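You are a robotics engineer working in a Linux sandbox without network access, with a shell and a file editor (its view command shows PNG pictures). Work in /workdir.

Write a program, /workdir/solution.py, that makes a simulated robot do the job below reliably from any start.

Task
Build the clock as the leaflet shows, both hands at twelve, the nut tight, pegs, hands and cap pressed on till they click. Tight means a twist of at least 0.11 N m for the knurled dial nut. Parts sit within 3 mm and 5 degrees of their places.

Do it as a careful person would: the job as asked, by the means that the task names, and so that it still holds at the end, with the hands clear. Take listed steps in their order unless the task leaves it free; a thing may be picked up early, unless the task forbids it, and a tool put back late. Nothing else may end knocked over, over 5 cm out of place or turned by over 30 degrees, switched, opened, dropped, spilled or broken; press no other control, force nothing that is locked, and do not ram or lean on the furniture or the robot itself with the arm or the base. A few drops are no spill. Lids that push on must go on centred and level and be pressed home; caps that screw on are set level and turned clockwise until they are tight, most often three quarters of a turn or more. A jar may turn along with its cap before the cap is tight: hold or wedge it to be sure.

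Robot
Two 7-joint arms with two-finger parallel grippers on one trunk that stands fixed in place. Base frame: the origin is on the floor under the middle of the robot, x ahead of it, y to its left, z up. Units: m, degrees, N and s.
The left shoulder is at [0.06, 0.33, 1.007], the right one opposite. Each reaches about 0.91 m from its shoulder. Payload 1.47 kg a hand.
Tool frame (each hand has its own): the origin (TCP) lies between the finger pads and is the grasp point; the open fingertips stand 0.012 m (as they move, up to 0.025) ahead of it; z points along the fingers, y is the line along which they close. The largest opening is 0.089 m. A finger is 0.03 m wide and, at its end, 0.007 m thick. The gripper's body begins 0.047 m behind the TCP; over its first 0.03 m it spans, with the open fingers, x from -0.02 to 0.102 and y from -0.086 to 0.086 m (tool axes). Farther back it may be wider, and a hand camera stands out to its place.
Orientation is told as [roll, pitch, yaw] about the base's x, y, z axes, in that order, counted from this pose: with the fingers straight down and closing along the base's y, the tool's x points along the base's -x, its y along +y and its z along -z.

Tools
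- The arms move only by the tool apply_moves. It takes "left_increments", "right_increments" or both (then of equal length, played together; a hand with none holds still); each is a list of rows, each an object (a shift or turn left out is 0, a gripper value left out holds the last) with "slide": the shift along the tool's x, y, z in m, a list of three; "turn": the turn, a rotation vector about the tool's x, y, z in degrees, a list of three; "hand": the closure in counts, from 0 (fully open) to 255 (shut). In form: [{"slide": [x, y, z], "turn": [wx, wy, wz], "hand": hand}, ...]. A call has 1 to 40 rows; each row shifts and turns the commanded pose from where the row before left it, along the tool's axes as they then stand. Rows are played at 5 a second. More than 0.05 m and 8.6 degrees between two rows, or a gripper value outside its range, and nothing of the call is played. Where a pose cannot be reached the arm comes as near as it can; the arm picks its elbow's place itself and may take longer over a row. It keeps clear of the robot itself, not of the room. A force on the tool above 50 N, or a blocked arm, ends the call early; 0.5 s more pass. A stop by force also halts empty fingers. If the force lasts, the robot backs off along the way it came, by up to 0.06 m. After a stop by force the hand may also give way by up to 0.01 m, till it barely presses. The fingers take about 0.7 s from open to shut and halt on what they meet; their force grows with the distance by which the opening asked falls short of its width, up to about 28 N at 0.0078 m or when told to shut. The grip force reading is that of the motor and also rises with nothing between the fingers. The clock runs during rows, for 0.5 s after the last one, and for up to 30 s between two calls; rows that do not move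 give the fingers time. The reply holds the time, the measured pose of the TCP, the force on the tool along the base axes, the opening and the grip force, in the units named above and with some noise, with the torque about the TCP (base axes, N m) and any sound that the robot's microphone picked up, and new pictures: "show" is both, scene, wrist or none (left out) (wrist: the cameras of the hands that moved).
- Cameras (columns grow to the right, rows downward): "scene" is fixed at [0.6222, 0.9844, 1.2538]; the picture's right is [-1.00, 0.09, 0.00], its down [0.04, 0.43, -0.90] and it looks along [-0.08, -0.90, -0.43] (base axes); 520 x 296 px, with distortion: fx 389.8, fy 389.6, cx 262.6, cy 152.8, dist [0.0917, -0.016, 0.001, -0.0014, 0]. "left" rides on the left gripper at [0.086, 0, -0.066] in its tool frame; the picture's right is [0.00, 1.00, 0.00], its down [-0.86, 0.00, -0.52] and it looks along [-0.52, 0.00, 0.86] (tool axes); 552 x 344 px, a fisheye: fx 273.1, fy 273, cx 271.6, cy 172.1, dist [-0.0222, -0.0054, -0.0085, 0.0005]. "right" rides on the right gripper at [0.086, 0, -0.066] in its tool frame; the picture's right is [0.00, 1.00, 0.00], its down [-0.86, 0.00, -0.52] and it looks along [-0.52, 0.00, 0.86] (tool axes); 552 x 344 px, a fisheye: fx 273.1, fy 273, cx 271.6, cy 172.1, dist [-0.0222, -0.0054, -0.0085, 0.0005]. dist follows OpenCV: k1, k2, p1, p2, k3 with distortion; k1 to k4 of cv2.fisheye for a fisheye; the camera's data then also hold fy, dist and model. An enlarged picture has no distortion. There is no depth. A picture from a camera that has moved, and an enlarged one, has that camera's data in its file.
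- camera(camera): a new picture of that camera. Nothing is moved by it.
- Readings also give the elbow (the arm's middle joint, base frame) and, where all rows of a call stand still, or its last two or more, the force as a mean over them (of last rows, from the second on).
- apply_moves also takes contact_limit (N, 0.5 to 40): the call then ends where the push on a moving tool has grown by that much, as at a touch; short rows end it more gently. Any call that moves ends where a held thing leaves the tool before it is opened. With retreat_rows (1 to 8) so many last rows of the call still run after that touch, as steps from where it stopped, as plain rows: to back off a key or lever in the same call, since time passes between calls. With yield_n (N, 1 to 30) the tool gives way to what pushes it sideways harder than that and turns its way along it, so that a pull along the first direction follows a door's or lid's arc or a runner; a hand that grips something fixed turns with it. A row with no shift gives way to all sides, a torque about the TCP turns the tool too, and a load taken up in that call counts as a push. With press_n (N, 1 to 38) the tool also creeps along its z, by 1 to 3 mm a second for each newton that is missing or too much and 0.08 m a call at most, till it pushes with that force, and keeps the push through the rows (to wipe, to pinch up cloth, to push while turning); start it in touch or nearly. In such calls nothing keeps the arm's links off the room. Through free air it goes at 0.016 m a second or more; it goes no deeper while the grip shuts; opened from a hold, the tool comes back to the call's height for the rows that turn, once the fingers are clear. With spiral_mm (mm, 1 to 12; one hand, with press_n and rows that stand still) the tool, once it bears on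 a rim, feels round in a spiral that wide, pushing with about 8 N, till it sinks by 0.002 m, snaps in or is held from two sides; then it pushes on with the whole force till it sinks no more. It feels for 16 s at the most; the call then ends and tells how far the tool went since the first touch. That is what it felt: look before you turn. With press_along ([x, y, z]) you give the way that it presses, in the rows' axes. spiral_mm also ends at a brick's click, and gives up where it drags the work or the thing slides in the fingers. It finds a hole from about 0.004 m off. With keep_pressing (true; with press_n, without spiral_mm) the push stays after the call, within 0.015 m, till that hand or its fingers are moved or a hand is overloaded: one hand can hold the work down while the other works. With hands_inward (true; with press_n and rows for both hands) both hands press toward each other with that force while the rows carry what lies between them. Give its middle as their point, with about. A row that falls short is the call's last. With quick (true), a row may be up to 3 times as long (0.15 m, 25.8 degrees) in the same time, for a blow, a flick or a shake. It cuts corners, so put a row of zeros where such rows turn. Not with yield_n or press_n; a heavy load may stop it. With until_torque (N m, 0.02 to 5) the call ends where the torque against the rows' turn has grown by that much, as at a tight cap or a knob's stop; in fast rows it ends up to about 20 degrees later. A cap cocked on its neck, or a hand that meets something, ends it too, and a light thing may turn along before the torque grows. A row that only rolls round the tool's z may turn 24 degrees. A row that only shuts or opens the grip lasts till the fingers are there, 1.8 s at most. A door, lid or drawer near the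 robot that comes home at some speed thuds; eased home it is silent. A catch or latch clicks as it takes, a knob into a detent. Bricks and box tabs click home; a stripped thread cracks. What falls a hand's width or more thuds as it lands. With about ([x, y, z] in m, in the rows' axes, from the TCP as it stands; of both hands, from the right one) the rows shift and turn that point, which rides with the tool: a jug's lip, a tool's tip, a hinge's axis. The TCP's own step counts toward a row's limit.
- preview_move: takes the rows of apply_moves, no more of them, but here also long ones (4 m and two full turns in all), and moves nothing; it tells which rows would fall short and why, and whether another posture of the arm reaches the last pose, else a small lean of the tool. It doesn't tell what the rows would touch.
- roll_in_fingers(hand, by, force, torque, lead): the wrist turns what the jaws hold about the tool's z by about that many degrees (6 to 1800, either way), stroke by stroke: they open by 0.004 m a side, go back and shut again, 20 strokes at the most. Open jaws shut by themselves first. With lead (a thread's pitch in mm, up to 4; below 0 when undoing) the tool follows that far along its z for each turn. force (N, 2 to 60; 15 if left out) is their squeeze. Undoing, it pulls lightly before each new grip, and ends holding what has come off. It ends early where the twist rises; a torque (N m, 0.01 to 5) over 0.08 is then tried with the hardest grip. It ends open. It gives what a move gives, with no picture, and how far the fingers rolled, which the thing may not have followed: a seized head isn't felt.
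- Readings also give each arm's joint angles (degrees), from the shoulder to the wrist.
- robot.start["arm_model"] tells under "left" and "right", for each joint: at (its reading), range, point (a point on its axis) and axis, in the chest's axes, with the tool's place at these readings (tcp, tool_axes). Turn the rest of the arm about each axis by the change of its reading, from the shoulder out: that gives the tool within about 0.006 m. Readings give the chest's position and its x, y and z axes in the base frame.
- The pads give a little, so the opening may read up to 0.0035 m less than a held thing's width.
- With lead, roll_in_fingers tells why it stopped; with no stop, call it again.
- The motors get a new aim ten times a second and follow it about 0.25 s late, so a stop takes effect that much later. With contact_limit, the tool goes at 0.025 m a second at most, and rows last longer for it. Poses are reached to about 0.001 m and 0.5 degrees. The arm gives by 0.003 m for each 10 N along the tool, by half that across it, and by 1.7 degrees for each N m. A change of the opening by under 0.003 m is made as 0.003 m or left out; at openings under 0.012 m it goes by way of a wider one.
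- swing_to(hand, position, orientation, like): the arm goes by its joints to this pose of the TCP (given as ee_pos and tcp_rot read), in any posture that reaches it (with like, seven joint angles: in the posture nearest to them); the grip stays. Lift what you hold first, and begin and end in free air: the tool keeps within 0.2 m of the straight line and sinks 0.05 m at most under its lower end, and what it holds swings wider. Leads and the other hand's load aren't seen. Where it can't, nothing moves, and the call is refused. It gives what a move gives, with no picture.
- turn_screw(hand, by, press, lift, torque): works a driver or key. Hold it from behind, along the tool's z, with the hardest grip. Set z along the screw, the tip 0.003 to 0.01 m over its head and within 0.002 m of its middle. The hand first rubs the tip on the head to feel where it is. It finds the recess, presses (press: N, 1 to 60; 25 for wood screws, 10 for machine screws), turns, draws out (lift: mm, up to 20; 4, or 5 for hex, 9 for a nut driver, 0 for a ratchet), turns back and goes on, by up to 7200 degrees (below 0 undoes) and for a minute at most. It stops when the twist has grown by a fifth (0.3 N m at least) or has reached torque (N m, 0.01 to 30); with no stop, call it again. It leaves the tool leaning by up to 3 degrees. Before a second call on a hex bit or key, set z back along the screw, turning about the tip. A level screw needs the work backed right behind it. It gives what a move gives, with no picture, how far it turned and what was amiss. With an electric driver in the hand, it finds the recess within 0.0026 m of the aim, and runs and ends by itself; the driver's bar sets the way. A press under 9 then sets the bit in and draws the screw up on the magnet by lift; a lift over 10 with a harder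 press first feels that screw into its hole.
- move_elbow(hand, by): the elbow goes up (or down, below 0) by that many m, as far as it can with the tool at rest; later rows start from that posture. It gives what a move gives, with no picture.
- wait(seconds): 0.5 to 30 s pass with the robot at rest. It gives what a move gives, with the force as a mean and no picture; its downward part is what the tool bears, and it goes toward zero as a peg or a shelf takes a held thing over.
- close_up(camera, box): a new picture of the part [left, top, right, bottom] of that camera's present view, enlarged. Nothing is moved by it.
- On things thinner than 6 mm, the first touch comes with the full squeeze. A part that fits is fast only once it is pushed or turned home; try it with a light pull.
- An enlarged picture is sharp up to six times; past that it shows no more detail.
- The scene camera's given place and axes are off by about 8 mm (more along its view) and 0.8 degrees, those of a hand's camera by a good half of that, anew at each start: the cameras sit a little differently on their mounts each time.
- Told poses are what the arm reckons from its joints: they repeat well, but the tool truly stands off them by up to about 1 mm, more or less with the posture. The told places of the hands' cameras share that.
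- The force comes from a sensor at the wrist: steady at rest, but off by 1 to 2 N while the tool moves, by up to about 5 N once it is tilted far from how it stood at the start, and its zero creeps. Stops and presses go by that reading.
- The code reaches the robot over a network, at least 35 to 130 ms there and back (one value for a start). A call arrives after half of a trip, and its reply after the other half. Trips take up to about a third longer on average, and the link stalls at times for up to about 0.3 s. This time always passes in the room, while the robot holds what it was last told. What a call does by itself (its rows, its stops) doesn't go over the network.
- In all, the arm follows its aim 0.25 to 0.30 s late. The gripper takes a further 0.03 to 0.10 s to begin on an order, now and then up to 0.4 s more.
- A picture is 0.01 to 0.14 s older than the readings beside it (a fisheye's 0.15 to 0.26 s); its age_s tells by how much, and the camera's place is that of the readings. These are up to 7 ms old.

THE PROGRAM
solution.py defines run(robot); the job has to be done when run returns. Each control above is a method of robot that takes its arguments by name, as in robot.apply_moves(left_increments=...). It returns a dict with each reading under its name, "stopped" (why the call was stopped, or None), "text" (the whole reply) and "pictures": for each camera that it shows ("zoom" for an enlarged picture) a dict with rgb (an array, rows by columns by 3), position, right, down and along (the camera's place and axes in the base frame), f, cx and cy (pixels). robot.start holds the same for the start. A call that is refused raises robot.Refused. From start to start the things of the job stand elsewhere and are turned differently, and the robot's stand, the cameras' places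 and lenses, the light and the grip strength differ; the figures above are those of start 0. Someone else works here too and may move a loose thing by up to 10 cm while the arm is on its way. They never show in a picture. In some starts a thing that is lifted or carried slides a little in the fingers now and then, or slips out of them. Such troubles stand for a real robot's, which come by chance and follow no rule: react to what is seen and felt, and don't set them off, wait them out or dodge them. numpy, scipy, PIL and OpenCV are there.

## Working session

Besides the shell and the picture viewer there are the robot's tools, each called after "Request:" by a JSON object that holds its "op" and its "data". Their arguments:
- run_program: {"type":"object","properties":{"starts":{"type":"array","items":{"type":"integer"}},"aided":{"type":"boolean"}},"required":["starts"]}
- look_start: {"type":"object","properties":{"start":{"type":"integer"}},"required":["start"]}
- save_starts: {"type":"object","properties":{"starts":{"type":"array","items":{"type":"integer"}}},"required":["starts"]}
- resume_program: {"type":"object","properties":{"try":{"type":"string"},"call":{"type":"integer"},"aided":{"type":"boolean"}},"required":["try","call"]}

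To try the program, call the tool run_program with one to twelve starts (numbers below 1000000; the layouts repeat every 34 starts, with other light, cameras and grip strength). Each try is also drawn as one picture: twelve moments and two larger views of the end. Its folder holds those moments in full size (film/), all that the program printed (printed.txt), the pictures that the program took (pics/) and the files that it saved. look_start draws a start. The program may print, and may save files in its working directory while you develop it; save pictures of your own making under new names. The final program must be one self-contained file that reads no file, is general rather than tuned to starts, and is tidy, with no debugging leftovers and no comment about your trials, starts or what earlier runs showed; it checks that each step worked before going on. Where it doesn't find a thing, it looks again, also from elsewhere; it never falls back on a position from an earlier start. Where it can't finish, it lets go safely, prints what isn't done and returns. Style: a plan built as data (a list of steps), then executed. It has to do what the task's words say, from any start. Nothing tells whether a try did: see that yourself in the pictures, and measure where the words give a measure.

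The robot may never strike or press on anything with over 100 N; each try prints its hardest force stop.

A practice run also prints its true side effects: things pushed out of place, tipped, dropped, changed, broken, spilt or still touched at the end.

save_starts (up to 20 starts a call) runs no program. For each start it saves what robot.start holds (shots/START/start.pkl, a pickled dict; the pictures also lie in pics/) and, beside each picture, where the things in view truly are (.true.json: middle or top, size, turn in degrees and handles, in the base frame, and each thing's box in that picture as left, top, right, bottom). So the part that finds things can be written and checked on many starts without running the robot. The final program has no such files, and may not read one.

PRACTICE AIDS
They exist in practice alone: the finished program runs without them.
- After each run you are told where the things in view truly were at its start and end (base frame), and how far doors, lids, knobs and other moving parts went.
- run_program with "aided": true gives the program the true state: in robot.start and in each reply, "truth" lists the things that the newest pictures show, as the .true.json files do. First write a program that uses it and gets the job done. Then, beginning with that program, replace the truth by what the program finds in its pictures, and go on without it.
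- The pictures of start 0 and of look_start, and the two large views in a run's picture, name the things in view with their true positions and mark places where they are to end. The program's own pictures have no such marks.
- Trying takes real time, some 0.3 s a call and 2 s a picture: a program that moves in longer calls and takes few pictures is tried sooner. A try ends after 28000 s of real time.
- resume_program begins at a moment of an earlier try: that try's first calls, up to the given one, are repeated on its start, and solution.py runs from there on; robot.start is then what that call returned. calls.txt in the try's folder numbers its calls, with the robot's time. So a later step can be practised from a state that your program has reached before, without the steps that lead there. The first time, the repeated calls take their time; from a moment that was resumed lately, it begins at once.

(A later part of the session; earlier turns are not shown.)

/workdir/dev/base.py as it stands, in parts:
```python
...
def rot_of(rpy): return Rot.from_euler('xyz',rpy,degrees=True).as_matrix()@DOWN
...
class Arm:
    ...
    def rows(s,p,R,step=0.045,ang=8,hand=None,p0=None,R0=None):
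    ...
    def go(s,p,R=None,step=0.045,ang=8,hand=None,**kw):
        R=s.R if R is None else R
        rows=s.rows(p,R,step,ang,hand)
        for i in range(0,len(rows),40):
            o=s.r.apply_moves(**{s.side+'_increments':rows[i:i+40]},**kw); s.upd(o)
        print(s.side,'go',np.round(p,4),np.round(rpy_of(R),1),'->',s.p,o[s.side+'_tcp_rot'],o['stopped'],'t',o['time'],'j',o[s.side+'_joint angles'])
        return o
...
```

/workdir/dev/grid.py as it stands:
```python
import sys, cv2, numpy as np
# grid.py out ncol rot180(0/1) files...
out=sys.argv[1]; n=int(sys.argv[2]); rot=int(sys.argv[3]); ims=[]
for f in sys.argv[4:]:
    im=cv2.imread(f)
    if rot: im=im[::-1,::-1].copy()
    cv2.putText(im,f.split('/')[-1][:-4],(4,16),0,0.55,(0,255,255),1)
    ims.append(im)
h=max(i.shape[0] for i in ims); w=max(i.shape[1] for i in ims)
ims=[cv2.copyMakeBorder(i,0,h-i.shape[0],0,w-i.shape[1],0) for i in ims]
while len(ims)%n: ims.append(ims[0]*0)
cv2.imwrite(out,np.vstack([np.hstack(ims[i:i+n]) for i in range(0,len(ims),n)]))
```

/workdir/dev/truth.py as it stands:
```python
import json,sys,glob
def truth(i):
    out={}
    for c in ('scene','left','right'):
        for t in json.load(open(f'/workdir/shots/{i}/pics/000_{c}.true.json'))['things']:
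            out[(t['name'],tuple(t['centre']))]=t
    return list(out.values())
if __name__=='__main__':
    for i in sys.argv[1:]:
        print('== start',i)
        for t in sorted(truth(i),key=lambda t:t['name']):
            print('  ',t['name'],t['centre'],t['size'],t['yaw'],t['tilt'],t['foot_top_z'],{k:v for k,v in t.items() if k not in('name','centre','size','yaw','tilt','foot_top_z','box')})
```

```bash
cd /workdir; p=runs/004_start1/pics; ls $p/*.png | tr '\n' ' '; z=($(ls $p/*zoom.png)); python3 dev/grid.py v/a.png 2 1 ${z[0]} ${z[1]} ${z[2]} ${z[3]}; python3 dev/grid.py v/b.png 3 1 ${z[@]:4:9}; python3 dev/grid.py v/c.png 3 1 ${z[@]:13:9}; cat runs/004_start1/printed.txt | grep go
```

```text
runs/004_start1/pics/000_left.png runs/004_start1/pics/000_right.png runs/004_start1/pics/000_scene.png runs/004_start1/pics/002_right.png runs/004_start1/pics/003_zoom.png runs/004_start1/pics/004_zoom.png runs/004_start1/pics/005_zoom.png runs/004_start1/pics/006_zoom.png runs/004_start1/pics/011_right.png runs/004_start1/pics/012_zoom.png runs/004_start1/pics/013_zoom.png runs/004_start1/pics/016_right.png runs/004_start1/pics/018_zoom.png runs/004_start1/pics/019_zoom.png runs/004_start1/pics/022_right.png runs/004_start1/pics/023_zoom.png runs/004_start1/pics/027_right.png runs/004_start1/pics/028_zoom.png runs/004_start1/pics/031_right.png runs/004_start1/pics/032_zoom.png runs/004_start1/pics/036_right.png runs/004_start1/pics/037_zoom.png runs/004_start1/pics/041_left.png runs/004_start1/pics/042_zoom.png runs/004_start1/pics/046_left.png runs/004_start1/pics/047_zoom.png runs/004_start1/pics/050_left.png runs/004_start1/pics/052_zoom.png runs/004_start1/pics/055_left.png runs/004_start1/pics/056_zoom.png runs/004_start1/pics/060_left.png runs/004_start1/pics/061_zoom.png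 runs/004_start1/pics/064_left.png runs/004_start1/pics/065_zoom.png runs/004_start1/pics/069_left.png runs/004_start1/pics/070_zoom.png runs/004_start1/pics/073_left.png runs/004_start1/pics/074_zoom.png left go [0.5  0.3  1.05] [0. 0. 0.] -> [0.5    0.3002 1.0498] [-0.1, 0.1, -0.1] None t 1.8 j [11.6, -7.5, -7.3, 111.4, -0.8, 76.0, -175.5]
right go [ 0.66 -0.12  1.  ] [  0. -30.   0.] -> [ 0.6599 -0.1199  1.0001] [-0.4, -29.8, -0.1] None t 3.6 j [143.8, -30.7, -109.5, 102.0, -57.4, 50.5, -123.2]
right go [ 0.6  -0.12  1.  ] [0. 0. 0.] -> [ 0.6006 -0.1199  0.9996] [0.4, -0.3, 0.1] None t 5.3 j [152.0, -40.4, -107.5, 83.0, -38.3, 83.7, -136.1]
right go [ 0.6805 -0.043   0.9068] [ 0. 30.  0.] -> [ 0.6337 -0.0885  0.9593] [0.3, 12.4, 0.0] None t 6.7 j [174.8, -67.6, -95.1, 45.0, -61.5, 111.3, -136.5]
right go [ 0.6266 -0.043   0.8622] [0. 0. 0.] -> [ 0.6256 -0.0424  0.8627] [-0.1, 0.2, -0.1] None t 9.2 j [163.5, -71.8, -96.4, 76.0, -70.7, 88.7, -121.7]
right go [ 0.6029 -0.24    0.8431] [0. 0. 0.] -> [ 0.6045 -0.2408  0.8425] [0.0, -0.1, 0.2] None t 12.3 j [129.2, -71.8, -91.7, 101.6, -72.5, 84.8, -130.4]
right go [ 0.7129 -0.24    0.8381] [0. 0. 0.] -> [ 0.713  -0.2395  0.8383] [0.0, 0.2, 0.2] None t 14.7 j [149.8, -75.2, -98.4, 68.0, -73.0, 88.2, -143.8]
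right go [ 0.7429 -0.38    0.8381] [0. 0. 0.] -> [ 0.7423 -0.3789  0.8379] [0.2, 0.0, -0.1] None t 17.4 j [144.5, -76.6, -99.8, 57.0, -73.3, 89.3, -159.7]
right go [ 0.5429 -0.25    0.8381] [0. 0. 0.] -> [ 0.5429 -0.2511  0.8382] [-0.1, -0.3, -0.3] None t 20.4 j [118.4, -70.6, -88.6, 116.8, -72.3, 82.5, -125.4]
right go [ 0.5 -0.3  1. ] [0. 0. 0.] -> [ 0.5002 -0.3001  1.    ] [-0.2, 0.1, 0.3] None t 23.1 j [106.2, -62.9, -67.4, 113.4, -56.0, 97.8, -132.8]
left go [0.4726 0.237  0.8782] [0. 0. 0.] -> [0.4733 0.2371 0.8787] [0.1, 0.0, 0.0] None t 24.7 j [15.4, -1.6, -2.7, 134.5, -0.2, 47.2, -167.2]
left go [0.5271 0.237  0.8928] [ 0. 30.  0.] -> [0.5276 0.2365 0.8936] [0.0, 29.7, -0.1] None t 27.3 j [11.3, 30.0, -3.0, 87.6, 5.6, 92.0, -173.0]
left go [0.4606 0.322  0.8622] [0. 0. 0.] -> [0.4596 0.322  0.8619] [0.1, 0.0, -0.1] None t 31.2 j [-91.6, 40.4, 97.5, 137.0, -48.0, 60.1, -143.0]
left go [0.5151 0.322  0.8768] [ 0. 30.  0.] -> [0.5152 0.3224 0.8765] [-0.2, 30.2, 0.5] None t 33.9 j [-48.1, 49.7, 67.8, 92.2, -33.4, 98.4, -152.0]
left go [0.4586 0.393  0.8612] [0. 0. 0.] -> [0.4584 0.3924 0.861 ] [0.0, 0.0, -0.3] None t 36.5 j [-100.9, 39.0, 96.5, 136.4, -46.8, 59.1, -154.3]
left go [0.5131 0.393  0.8758] [ 0. 30.  0.] -> [0.5141 0.3941 0.8765] [0.1, 29.9, -0.2] None t 39.2 j [-53.5, 47.8, 65.4, 91.7, -35.4, 99.0, -160.4]
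left go [0.6076 0.315  0.8872] [0. 0. 0.] -> [0.6074 0.3163 0.8863] [-0.3, 0.4, 0.2] None t 41.8 j [-55.2, 43.1, 71.3, 102.5, -43.7, 68.3, -150.2]
left go [0.6621 0.315  0.9018] [ 0. 30.  0.] -> [0.6531 0.3129 0.8996] [0.1, 24.7, -0.1] None t 44.6 j [-12.9, 66.7, 52.5, 33.3, -41.0, 115.4, -165.9]
left go [0.5  0.25 1.  ] [0. 0. 0.] -> [0.5002 0.2504 1.    ] [0.3, -0.2, 0.0] None t 48.3 j [-82.9, 29.7, 106.4, 116.0, -29.8, 75.2, -145.9]
```

View /workdir/v/a.png

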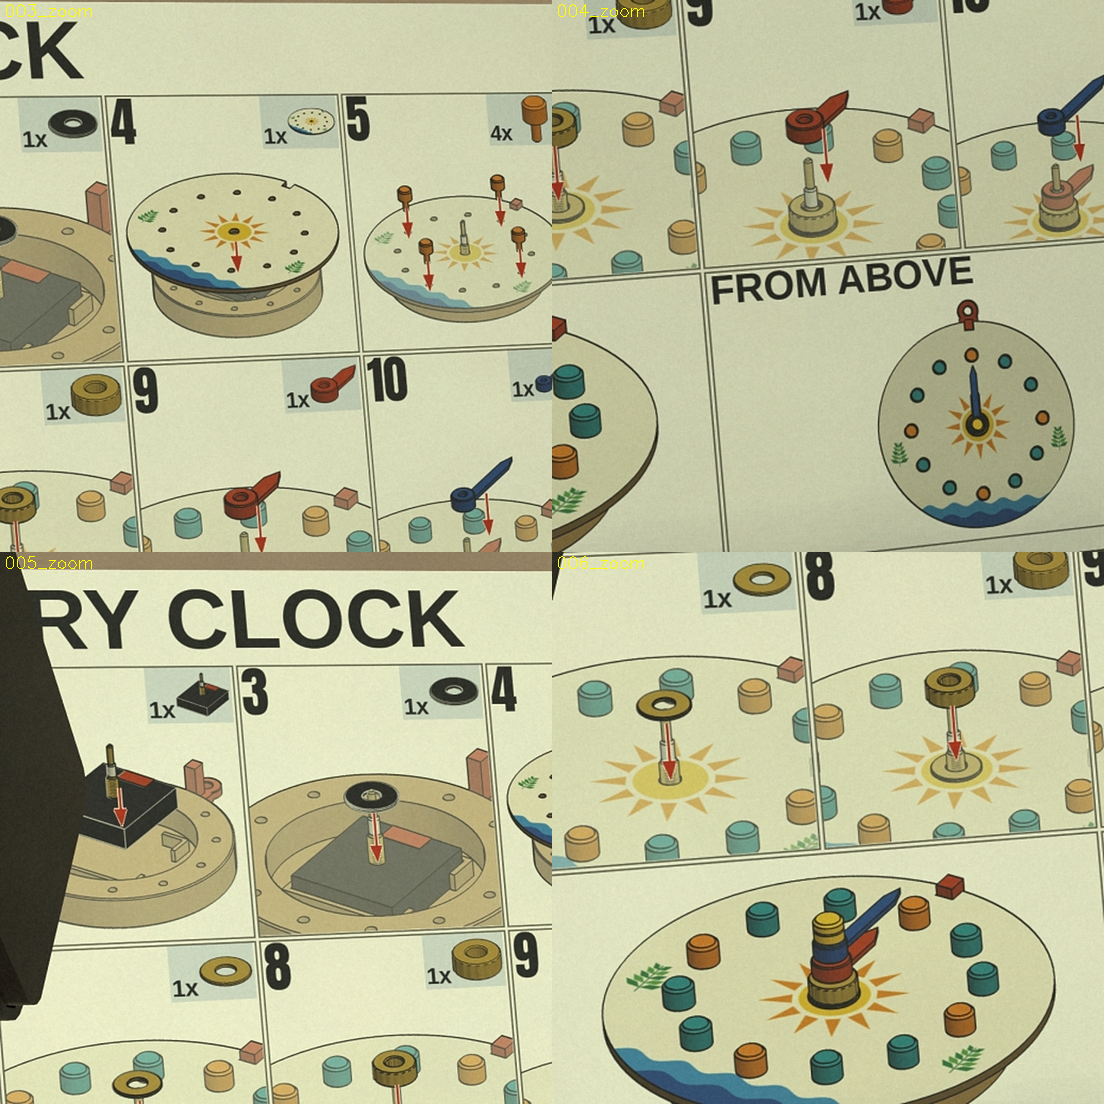

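View /workdir/v/b.png

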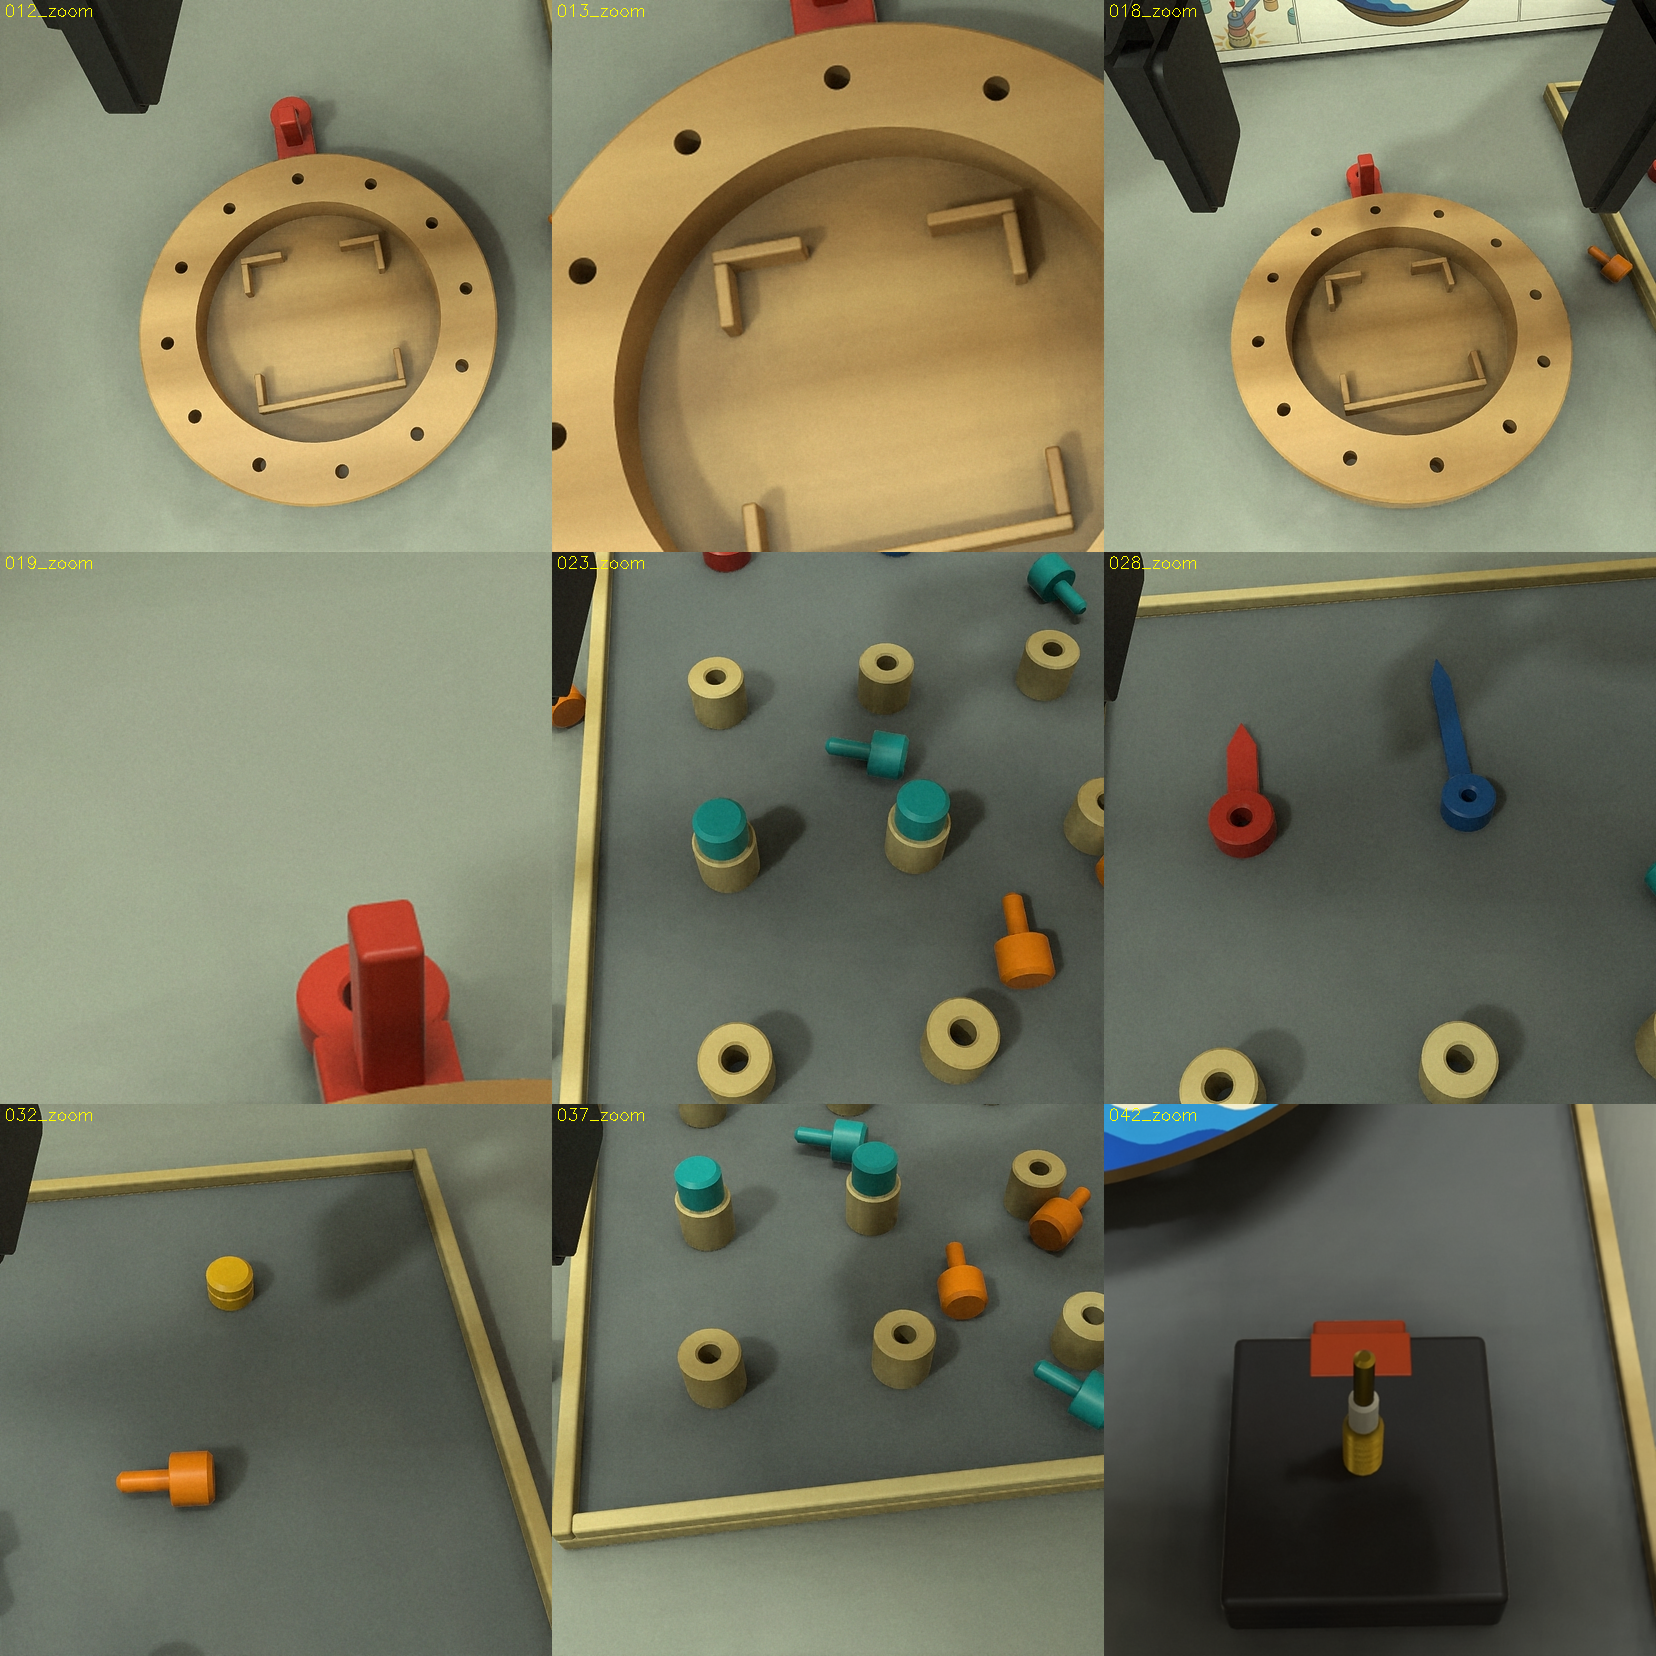

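View /workdir/v/c.png

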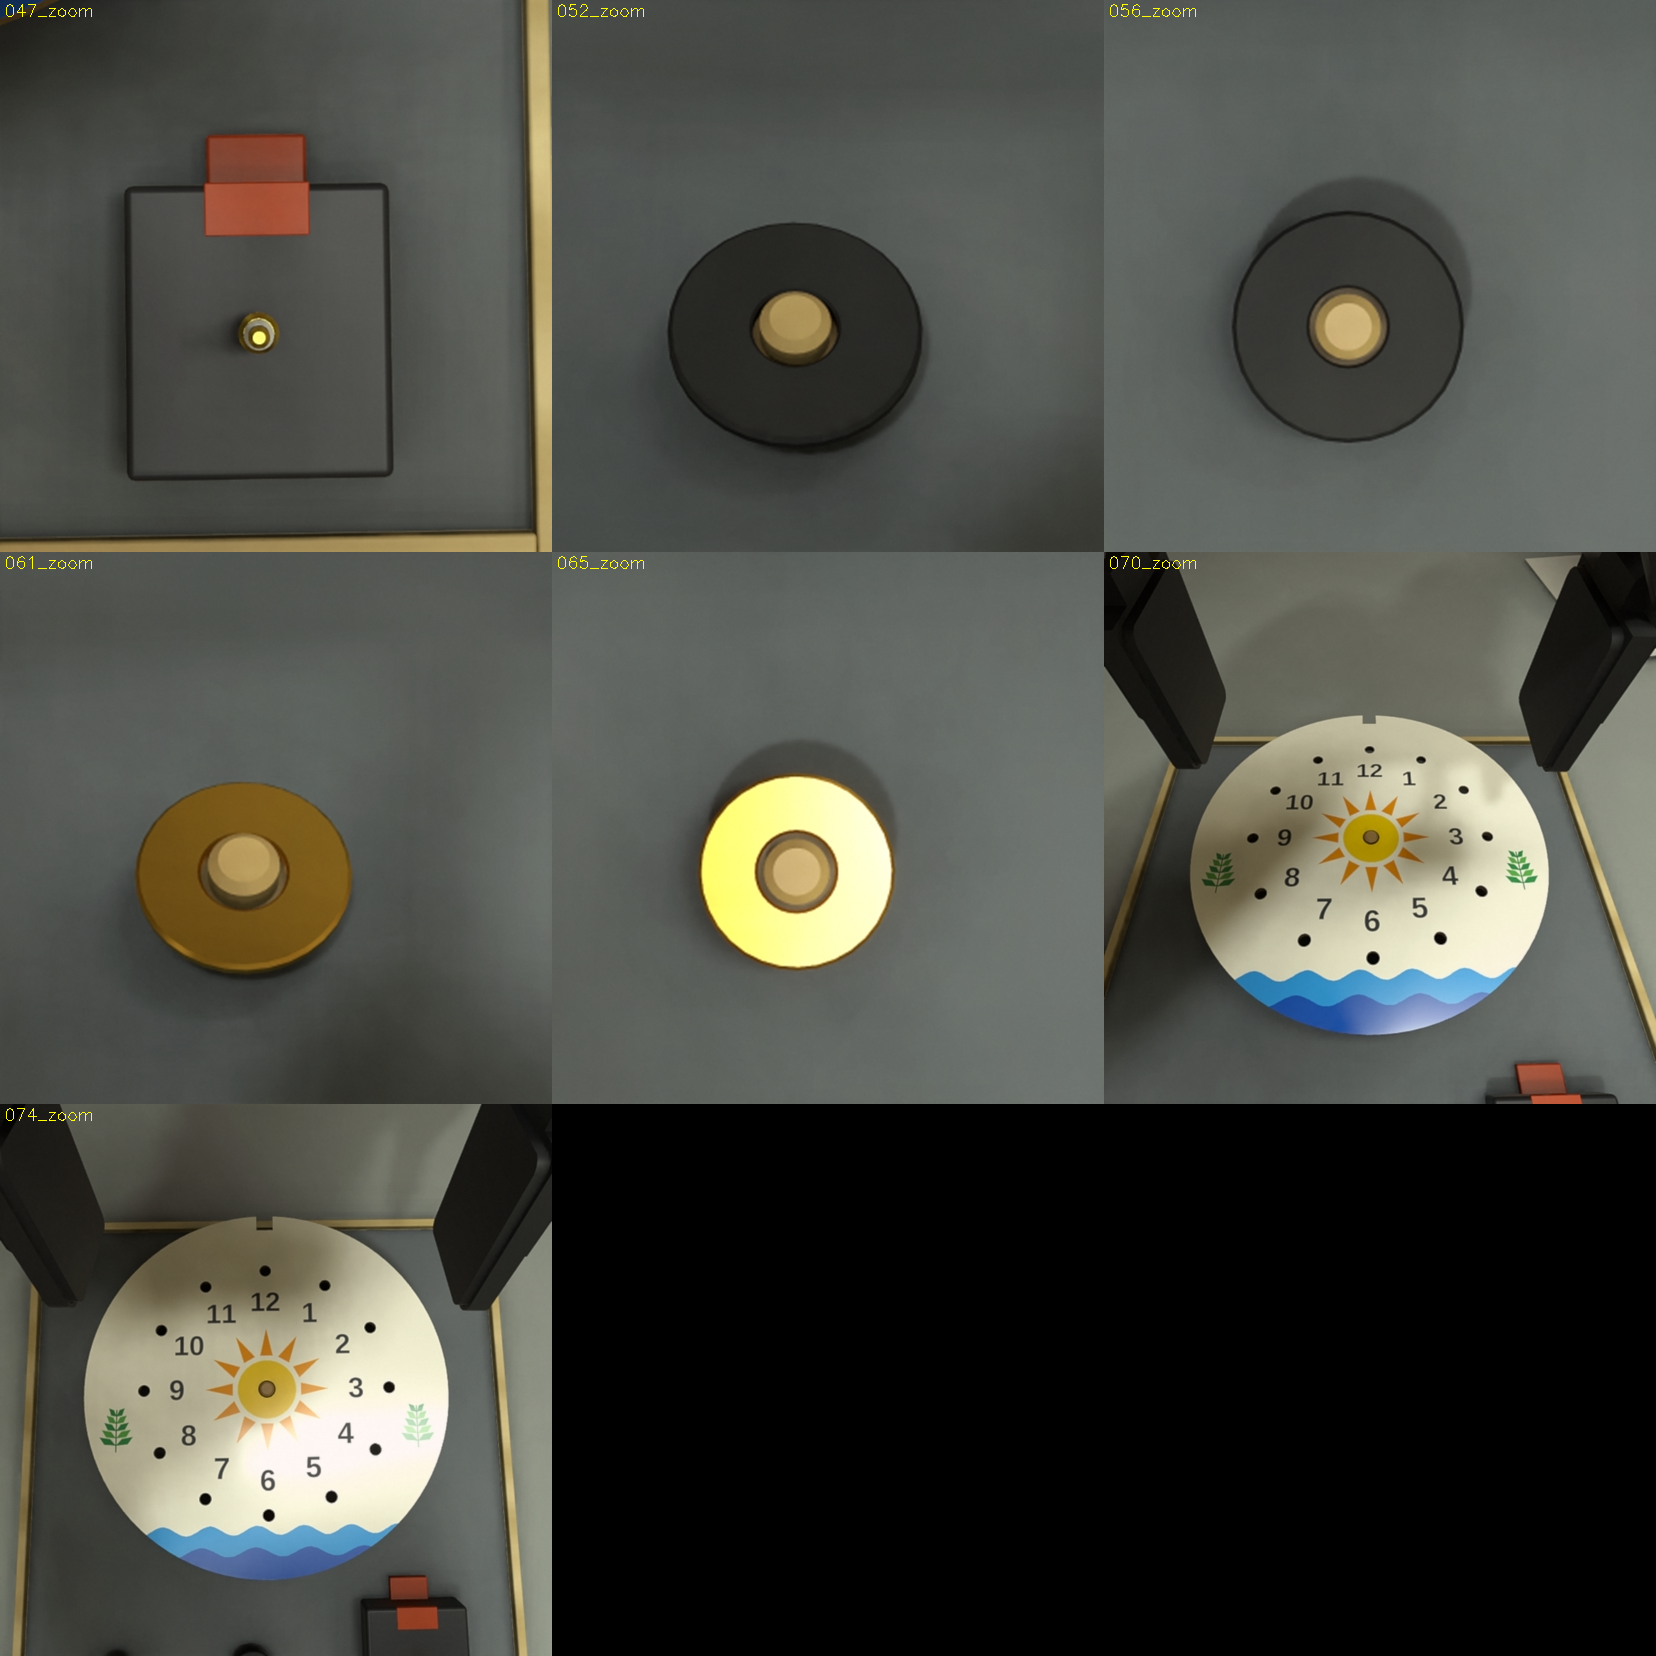

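```bash
cd /workdir; python3 - <<'EOF'
import sys; sys.path.insert(0,'dev')
from truth import truth
import numpy as np, pickle
SL=np.array([0.06,0.33]); SR=np.array([0.06,-0.33])
for i in range(20):
    T=truth(i); g=lambda n:[t for t in T if t['name']==n]
    c=g('clock case')[0]; d=g('printed clock dial')[0]; m=g('clock movement')[0]
    pegs=[t for t in T if 'peg' in t['name']]
    P=np.array([t['centre'] for t in pegs])
    print(i,'case',c['centre'],c['yaw'],c['size'][0],c['foot_top_z'][0],'dL %.3f dR %.3f'%(np.linalg.norm(c['centre'][:2]-SL),np.linalg.norm(c['centre'][:2]-SR)),'dial',d['centre'],d['yaw'],'mov',m['centre'][:2],'pegs',len(pegs),P.min(0)[:2],P.max(0)[:2],sorted(set(t['tilt'] for t in pegs)),[(t['name'],t['centre'],t['tilt']) for t in T if t['name'].split()[-1] in('nut','cap','hand')])
    s=pickle.load(open(f'shots/{i}/start.pkl','rb'))
    print('      ',s['left_ee_pos'],s['left_tcp_rot'],s['right_ee_pos'],s['right_tcp_rot'],s['pictures']['scene']['position'],s['pictures']['left']['f'],s['pictures']['right']['f'])
EOF
cat > dev/e3.py <<'EOF'
def pin_px(pic,P):
    d=np.array(P)-pic['position']; x,y,z=d@pic['right'],d@pic['down'],d@pic['along']
    return np.array([pic['cx']+pic['f']*x/z,pic['cy']+pic['f']*y/z]),z
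def run(robot):
    L=Arm(robot,'left'); R=Arm(robot,'right')
    L.go([0.4,0.4,1.05])
    sc=robot.start['pictures']['scene']; print(sc['position'],sc['along'])
    P=np.array([0.56,-0.25,0.9])
    for yaw in (0,90):
        R.go(P,rot_of([0,0,yaw]))
        for hand in (0,255):
            R.go(P,rot_of([0,0,yaw]),hand=hand); robot.wait(seconds=1)
            u,z=pin_px(sc,P+[0,0,0.065]); h=0.11/z*sc['f']
            o=robot.close_up(camera='scene',box=[float(a) for a in (u[0]-1.75*h,max(0,u[1]-h),u[0]+1.75*h,u[1]+h)])
            o=robot.close_up(camera='right',box=[150,130,400,344])
    for hand in (0,50,100,150,180,200,210,220,230,240,255):
        o=robot.apply_moves(right_increments=[{'hand':hand}]); print(hand,o['right_opening'],o['right_grasp_force'],o['time'])
    for P in ([0.72,-0.1,0.9],[0.78,-0.1,0.9]):
        print(robot.preview_move(right_increments=R.rows(P,rot_of([0,0,0]),1,360))['text'])
EOF
cat dev/base.py dev/e3.py > solution.py
```

```text
0 case [0.693, 0.034, 0.76] -89.0 0.144 0.744 dL 0.699 dR 0.730 dial [0.684, 0.358, 0.785] -90.0 mov [0.548, 0.281] pegs 9 [ 0.505 -0.324] [ 0.693 -0.076] [0, 90] [('knurled dial nut', [0.774, -0.379, 0.748], 0), ('short hour hand', [0.754, -0.129, 0.753], 0)]
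       [0.3775, 0.1041, 1.0663] [0.1, 0.0, 0.0] [0.392, -0.2465, 1.0847] [0.0, 0.0, 0.0] [0.6222 0.9844 1.2538] 273.1 273.1
1 case [0.644, -0.043, 0.757] -79.0 0.144 0.741 dL 0.693 dR 0.651 dial [0.625, 0.315, 0.782] -89.0 mov [0.49, 0.237] pegs 11 [ 0.552 -0.406] [ 0.728 -0.152] [0, 90] []
       [0.458, 0.0669, 1.0339] [0.0, 0.0, 0.0] [0.4458, -0.2572, 0.9891] [0.0, 0.0, 0.0] [ 0.3432 -0.8114  1.4513] 273.1 273.1
2 case [0.649, 0.151, 0.761] -83.0 0.157 0.743 dL 0.616 dR 0.760 dial [0.629, 0.455, 0.788] -85.0 mov [0.489, 0.358] pegs 11 [ 0.481 -0.23 ] [0.668 0.007] [0, 90, 95] []
       [0.4379, 0.2792, 0.9988] [0.1, -0.1, 0.0] [0.4444, -0.1279, 1.0007] [0.0, 0.0, 0.0] [0.3252 0.9635 1.3882] 273.1 273.1
3 case [0.73, -0.094, 0.766] -98.0 0.145 0.75 dL 0.793 dR 0.710 dial [0.801, 0.232, 0.791] -92.0 mov [0.661, 0.161] pegs 11 [ 0.553 -0.435] [ 0.698 -0.236] [0, 90, 93] []
       [0.4542, 0.0878, 1.047] [0.0, 0.0, 0.1] [0.4322, -0.3133, 1.037] [-0.1, 0.0, 0.0] [ 0.207  -0.8149  1.8681] 273.1 273.1
4 case [0.75, -0.084, 0.765] -95.0 0.152 0.748 dL 0.805 dR 0.733 dial [0.787, 0.247, 0.791] -90.0 mov [0.644, 0.166] pegs 11 [ 0.573 -0.431] [ 0.718 -0.188] [0, 90] []
       [0.451, 0.1024, 1.0216] [0.1, 0.0, -0.1] [0.3609, -0.2903, 1.1018] [0.1, -0.1, -0.1] [ 0.1808 -0.7591  1.9116] 273.1 273.1
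5 case [0.66, -0.092, 0.76] -91.0 0.151 0.743 dL 0.734 dR 0.645 dial [0.723, 0.264, 0.786] -90.0 mov [0.58, 0.184] pegs 11 [ 0.481 -0.377] [ 0.665 -0.196] [0, 90, 95] []
       [0.3881, 0.0526, 1.0624] [0.0, -0.1, 0.2] [0.3779, -0.2671, 1.0811] [0.0, 0.0, 0.0] [ 0.3624 -0.6474  1.578 ] 273.1 273.1
6 case [0.746, -0.048, 0.753] -86.0 0.157 0.735 dL 0.783 dR 0.742 dial [0.77, 0.296, 0.78] -87.0 mov [0.625, 0.205] pegs 11 [ 0.575 -0.436] [ 0.745 -0.208] [0, 90, 93] []
       [0.4488, 0.1152, 0.98] [0.0, 0.0, 0.0] [0.4102, -0.3418, 1.026] [-0.1, -0.1, -0.1] [ 0.3031 -0.835   1.9183] 273.1 273.1
7 case [0.673, 0.002, 0.746] -87.0 0.141 0.731 dL 0.695 dR 0.697 dial [0.708, 0.328, 0.77] -90.0 mov [0.574, 0.254] pegs 11 [ 0.504 -0.318] [ 0.653 -0.099] [0, 90] []
       [0.4413, 0.1407, 1.0586] [0.0, 0.0, 0.1] [0.5447, -0.3654, 1.0184] [0.0, 0.0, 0.0] [ 0.1461 -0.3581  1.6833] 273.1 273.1
8 case [0.691, -0.024, 0.759] -87.0 0.147 0.743 dL 0.724 dR 0.701 dial [0.737, 0.33, 0.784] -92.0 mov [0.595, 0.258] pegs 11 [ 0.567 -0.361] [ 0.73  -0.124] [0, 90, 180] []
       [0.4325, 0.1637, 1.0531] [0.0, 0.0, -0.1] [0.3865, -0.2539, 1.0653] [-0.1, 0.0, 0.0] [ 0.3607 -0.2202  1.8499] 273.1 273.1
9 case [0.687, -0.003, 0.747] -91.0 0.149 0.73 dL 0.710 dR 0.707 dial [0.687, 0.309, 0.772] -93.0 mov [0.542, 0.236] pegs 11 [ 0.53  -0.333] [ 0.67  -0.111] [0, 90] []
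       [0.4429, 0.1345, 1.0037] [0.0, 0.0, 0.0] [0.4938, -0.3123, 0.981] [0.0, 0.0, 0.1] [ 0.4154 -0.8519  1.1215] 273.1 273.1
10 case [0.746, -0.105, 0.756] -89.0 0.147 0.739 dL 0.812 dR 0.722 dial [0.745, 0.272, 0.781] -82.0 mov [0.618, 0.176] pegs 11 [ 0.605 -0.422] [ 0.756 -0.226] [0, 90, 94] []
       [0.3866, 0.0626, 1.0567] [-0.1, 0.0, 0.0] [0.438, -0.3065, 1.017] [0.3, -0.1, 0.0] [ 0.2165 -0.8033  1.8904] 273.1 273.1
11 case [0.701, 0.008, 0.754] -87.0 0.156 0.737 dL 0.717 dR 0.725 dial [0.704, 0.333, 0.781] -85.0 mov [0.563, 0.239] pegs 11 [ 0.488 -0.344] [ 0.727 -0.121] [0, 90] []
       [0.4501, 0.1076, 1.0348] [0.0, 0.0, -0.1] [0.4138, -0.2075, 1.03] [-0.1, -0.2, 0.1] [ 0.3451 -0.5143  1.661 ] 273.1 273.1
12 case [0.672, -0.043, 0.748] -96.0 0.144 0.732 dL 0.717 dR 0.676 dial [0.716, 0.281, 0.772] -88.0 mov [0.582, 0.201] pegs 11 [ 0.516 -0.356] [ 0.652 -0.165] [0, 90] []
       [0.51, 0.0807, 1.0702] [0.0, 0.0, 0.0] [0.4506, -0.3478, 1.0362] [0.0, -0.1, 0.1] [ 0.2314 -0.0419  1.7749] 273.1 273.1
13 case [0.674, -0.027, 0.751] -88.0 0.147 0.735 dL 0.710 dR 0.685 dial [0.631, 0.303, 0.776] -84.0 mov [0.5, 0.211] pegs 11 [ 0.537 -0.405] [ 0.699 -0.161] [0, 90, 94] []
       [0.3776, 0.1033, 1.0854] [0.0, 0.0, 0.0] [0.503, -0.2749, 1.0063] [-0.1, 0.0, 0.0] [ 0.3723 -0.7405  1.4705] 273.1 273.1
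14 case [0.67, -0.062, 0.747] -89.0 0.144 0.731 dL 0.725 dR 0.666 dial [0.721, 0.286, 0.772] -89.0 mov [0.573, 0.189] pegs 11 [ 0.474 -0.393] [ 0.648 -0.162] [0, 90] []
       [0.3868, 0.0617, 1.0503] [0.0, 0.0, 0.0] [0.4146, -0.2723, 1.0569] [0.0, 0.0, 0.0] [0.3824 0.0027 1.827 ] 273.1 273.1
15 case [0.721, -0.071, 0.747] -92.0 0.141 0.732 dL 0.773 dR 0.710 dial [0.737, 0.284, 0.771] -80.0 mov [0.618, 0.189] pegs 11 [ 0.557 -0.428] [ 0.68  -0.191] [0, 90] []
       [0.4593, 0.0572, 0.988] [0.0, 0.0, 0.0] [0.4369, -0.3069, 0.9983] [-0.1, 0.0, 0.1] [ 0.2588 -0.7691  1.3613] 273.1 273.1
16 case [0.652, -0.013, 0.766] -95.0 0.156 0.748 dL 0.684 dR 0.672 dial [0.731, 0.305, 0.792] -101.0 mov [0.57, 0.253] pegs 11 [ 0.521 -0.35 ] [ 0.662 -0.145] [0, 90, 94] []
       [0.3748, 0.114, 1.0676] [0.0, 0.0, 0.0] [0.4707, -0.2904, 1.012] [-0.1, 0.0, 0.0] [0.3057 0.0273 1.8368] 273.1 273.1
17 case [0.666, -0.025, 0.753] -89.0 0.157 0.735 dL 0.702 dR 0.678 dial [0.713, 0.329, 0.78] -96.0 mov [0.556, 0.261] pegs 11 [ 0.494 -0.336] [ 0.628 -0.135] [0, 90] []
       [0.486, 0.1034, 1.0004] [0.0, 0.0, -0.1] [0.415, -0.2054, 1.0659] [-0.2, 0.0, -0.2] [ 0.4289 -0.6038  1.5772] 273.1 273.1
18 case [0.653, 0.027, 0.767] -87.0 0.162 0.749 dL 0.666 dR 0.692 dial [0.684, 0.344, 0.795] -85.0 mov [0.538, 0.245] pegs 11 [ 0.508 -0.338] [ 0.672 -0.103] [0, 90, 94] []
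       [0.3801, 0.0941, 1.0694] [0.0, 0.0, 0.1] [0.408, -0.2193, 1.0685] [0.0, 0.0, 0.0] [ 0.4422 -0.6132  1.6133] 273.1 273.1
19 case [0.694, 0.119, 0.757] -83.0 0.144 0.741 dL 0.668 dR 0.777 dial [0.712, 0.457, 0.782] -95.0 mov [0.569, 0.393] pegs 11 [ 0.585 -0.259] [ 0.748 -0.009] [0, 90] []
       [0.4192, 0.1952, 1.0146] [0.0, 0.0, -0.1] [0.4525, -0.6652, 1.011] [0.0, 0.0, 0.0] [ 0.2049 -0.7198  1.677 ] 273.1 273.1
```

Request:
{"op": "run_program", "data": {"starts": [9]}}

```text
start 9: the program ran to its end; ended at 29 s after 32 calls; force stops 0; side effects: none; picture: runs/005_start9/film.png
truly, at the start (base frame, m): clock case middle [0.687, -0.003, 0.747], turned -91.0 degrees; clock movement middle [0.542, 0.236, 0.763], turned -93.0 degrees; printed clock dial middle [0.687, 0.309, 0.772], turned -93.0 degrees; rubber washer middle [0.535, 0.325, 0.746], turned -93.0 degrees; brass washer middle [0.538, 0.399, 0.746], turned -93.0 degrees; teal hour peg middle [0.53, -0.299, 0.742], turned -34.0 degrees; teal hour peg middle [0.549, -0.332, 0.749], turned -91.0 degrees; orange hour peg middle [0.604, -0.284, 0.749], turned -91.0 degrees; teal hour peg middle [0.586, -0.13, 0.736], turned 73.0 degrees; teal hour peg middle [0.532, -0.111, 0.736], turned -10.0 degrees; orange hour peg middle [0.648, -0.131, 0.736], turned 146.0 degrees; teal hour peg middle [0.61, -0.247, 0.742], turned -98.0 degrees; teal hour peg middle [0.591, -0.31, 0.742], turned 154.0 degrees; orange hour peg middle [0.657, -0.333, 0.749], turned -91.0 degrees; teal hour peg middle [0.67, -0.215, 0.742], turned -160.0 degrees; teal hour peg middle [0.658, -0.284, 0.749], turned -91.0 degrees
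truly, at the end (base frame, m): clock case middle [0.687, -0.003, 0.747], turned -91.0 degrees; clock movement middle [0.542, 0.236, 0.763], turned -93.0 degrees; printed clock dial middle [0.687, 0.309, 0.772], turned -93.0 degrees; rubber washer middle [0.535, 0.325, 0.746], turned -93.0 degrees; brass washer middle [0.538, 0.399, 0.746], turned -93.0 degrees; teal hour peg middle [0.53, -0.299, 0.742], turned -34.0 degrees; teal hour peg middle [0.549, -0.332, 0.749], turned -91.0 degrees; orange hour peg middle [0.604, -0.284, 0.749], turned -91.0 degrees; teal hour peg middle [0.586, -0.13, 0.736], turned 73.0 degrees; teal hour peg middle [0.532, -0.111, 0.736], turned -10.0 degrees; orange hour peg middle [0.648, -0.131, 0.736], turned 146.0 degrees; teal hour peg middle [0.61, -0.247, 0.742], turned -98.0 degrees; teal hour peg middle [0.591, -0.31, 0.742], turned 154.0 degrees; orange hour peg middle [0.657, -0.333, 0.749], turned -91.0 degrees; teal hour peg middle [0.67, -0.215, 0.742], turned -160.0 degrees; teal hour peg middle [0.658, -0.284, 0.749], turned -91.0 degrees
left go [0.4  0.4  1.05] [0. 0. 0.] -> [0.4    0.3997 1.0498] [-0.1, 0.0, -0.1] None t 2.0 j [36.4, -34.0, -36.6, 127.2, -19.5, 81.7, -172.4]
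[ 0.4154 -0.8519  1.1215] [ 0.2357  0.9192 -0.3155]
right go [ 0.56 -0.25  0.9 ] [0. 0. 0.] -> [ 0.5599 -0.25    0.9001] [-0.1, 0.2, 0.0] None t 3.2 j [121.0, -42.1, -98.0, 111.6, -45.3, 69.2, -139.8]
right go [ 0.56 -0.25  0.9 ] [0. 0. 0.] -> [ 0.56   -0.2502  0.9   ] [0.0, -0.1, 0.1] None t 4.0 j [120.7, -42.1, -97.8, 111.9, -45.4, 68.8, -139.7]
right go [ 0.56 -0.25  0.9 ] [0. 0. 0.] -> [ 0.56   -0.2502  0.9   ] [0.0, 0.0, 0.1] None t 6.9 j [120.7, -42.1, -97.8, 111.9, -45.4, 68.8, -139.7]
right go [ 0.56 -0.25  0.9 ] [ 0.  0. 90.] -> [ 0.5592 -0.2504  0.899 ] [-0.1, 0.0, 51.7] None t 11.1 j [132.2, -102.3, -60.5, 108.4, -93.4, 121.6, -175.3]
right go [ 0.56 -0.25  0.9 ] [ 0.  0. 90.] -> [ 0.5592 -0.2505  0.8989] [-0.2, 0.1, 51.7] None t 12.4 j [132.2, -102.2, -60.5, 108.4, -93.4, 121.6, -175.3]
right go [ 0.56 -0.25  0.9 ] [ 0.  0. 90.] -> [ 0.5592 -0.2505  0.8989] [-0.2, 0.1, 51.7] None t 15.4 j [132.2, -102.2, -60.5, 108.4, -93.4, 121.6, -175.3]
0 0.0887 0.1 18.4
50 0.0719 0.0 19.4
100 0.0539 0.0 20.4
150 0.0369 0.0 21.5
180 0.026 0.0 22.5
200 0.0189 0.0 23.4
210 0.0161 0.0 24.2
220 0.0121 0.2 25.5
230 0.0081 0.0 26.3
240 0.0059 0.2 27.6
255 0.0 22.2 28.6
right hand would fall short: row 1 (row 1: joint 1 at its end (1 is at the shoulder); short by 0.005 m and 1.0 degrees; another posture of the arm reaches the last pose)
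right hand would fall short: row 1 (row 1: joint 1 at its end (1 is at the shoulder); short by 0.058 m and 11.0 degrees; no clear posture reaches the last pose from here; it does with the tool turned by [21.0, -21.0, 0.0] degrees about the base axes)
```

```bash
cd /workdir; p=runs/005_start9/pics; z=($(ls $p/*zoom.png)); python3 dev/grid.py v/a.png 2 0 ${z[@]}; cat ${z[0]/png/json}; python3 dev/truth.py 8 | grep 180
```

```text
{"position": [0.4154, -0.8519, 1.1215], "right": [0.9687, -0.2484, 0.0], "down": [-0.0784, -0.3056, -0.9489], "along": [0.2357, 0.9192, -0.3155], "f": 857.1, "cx": 271.9, "cy": 210.1, "age_s": 0.058}   orange hour peg [0.698, -0.124, 0.754] [0.013, 0.013, 0.022] 101.0 180 [0.743, 0.765] {}
```

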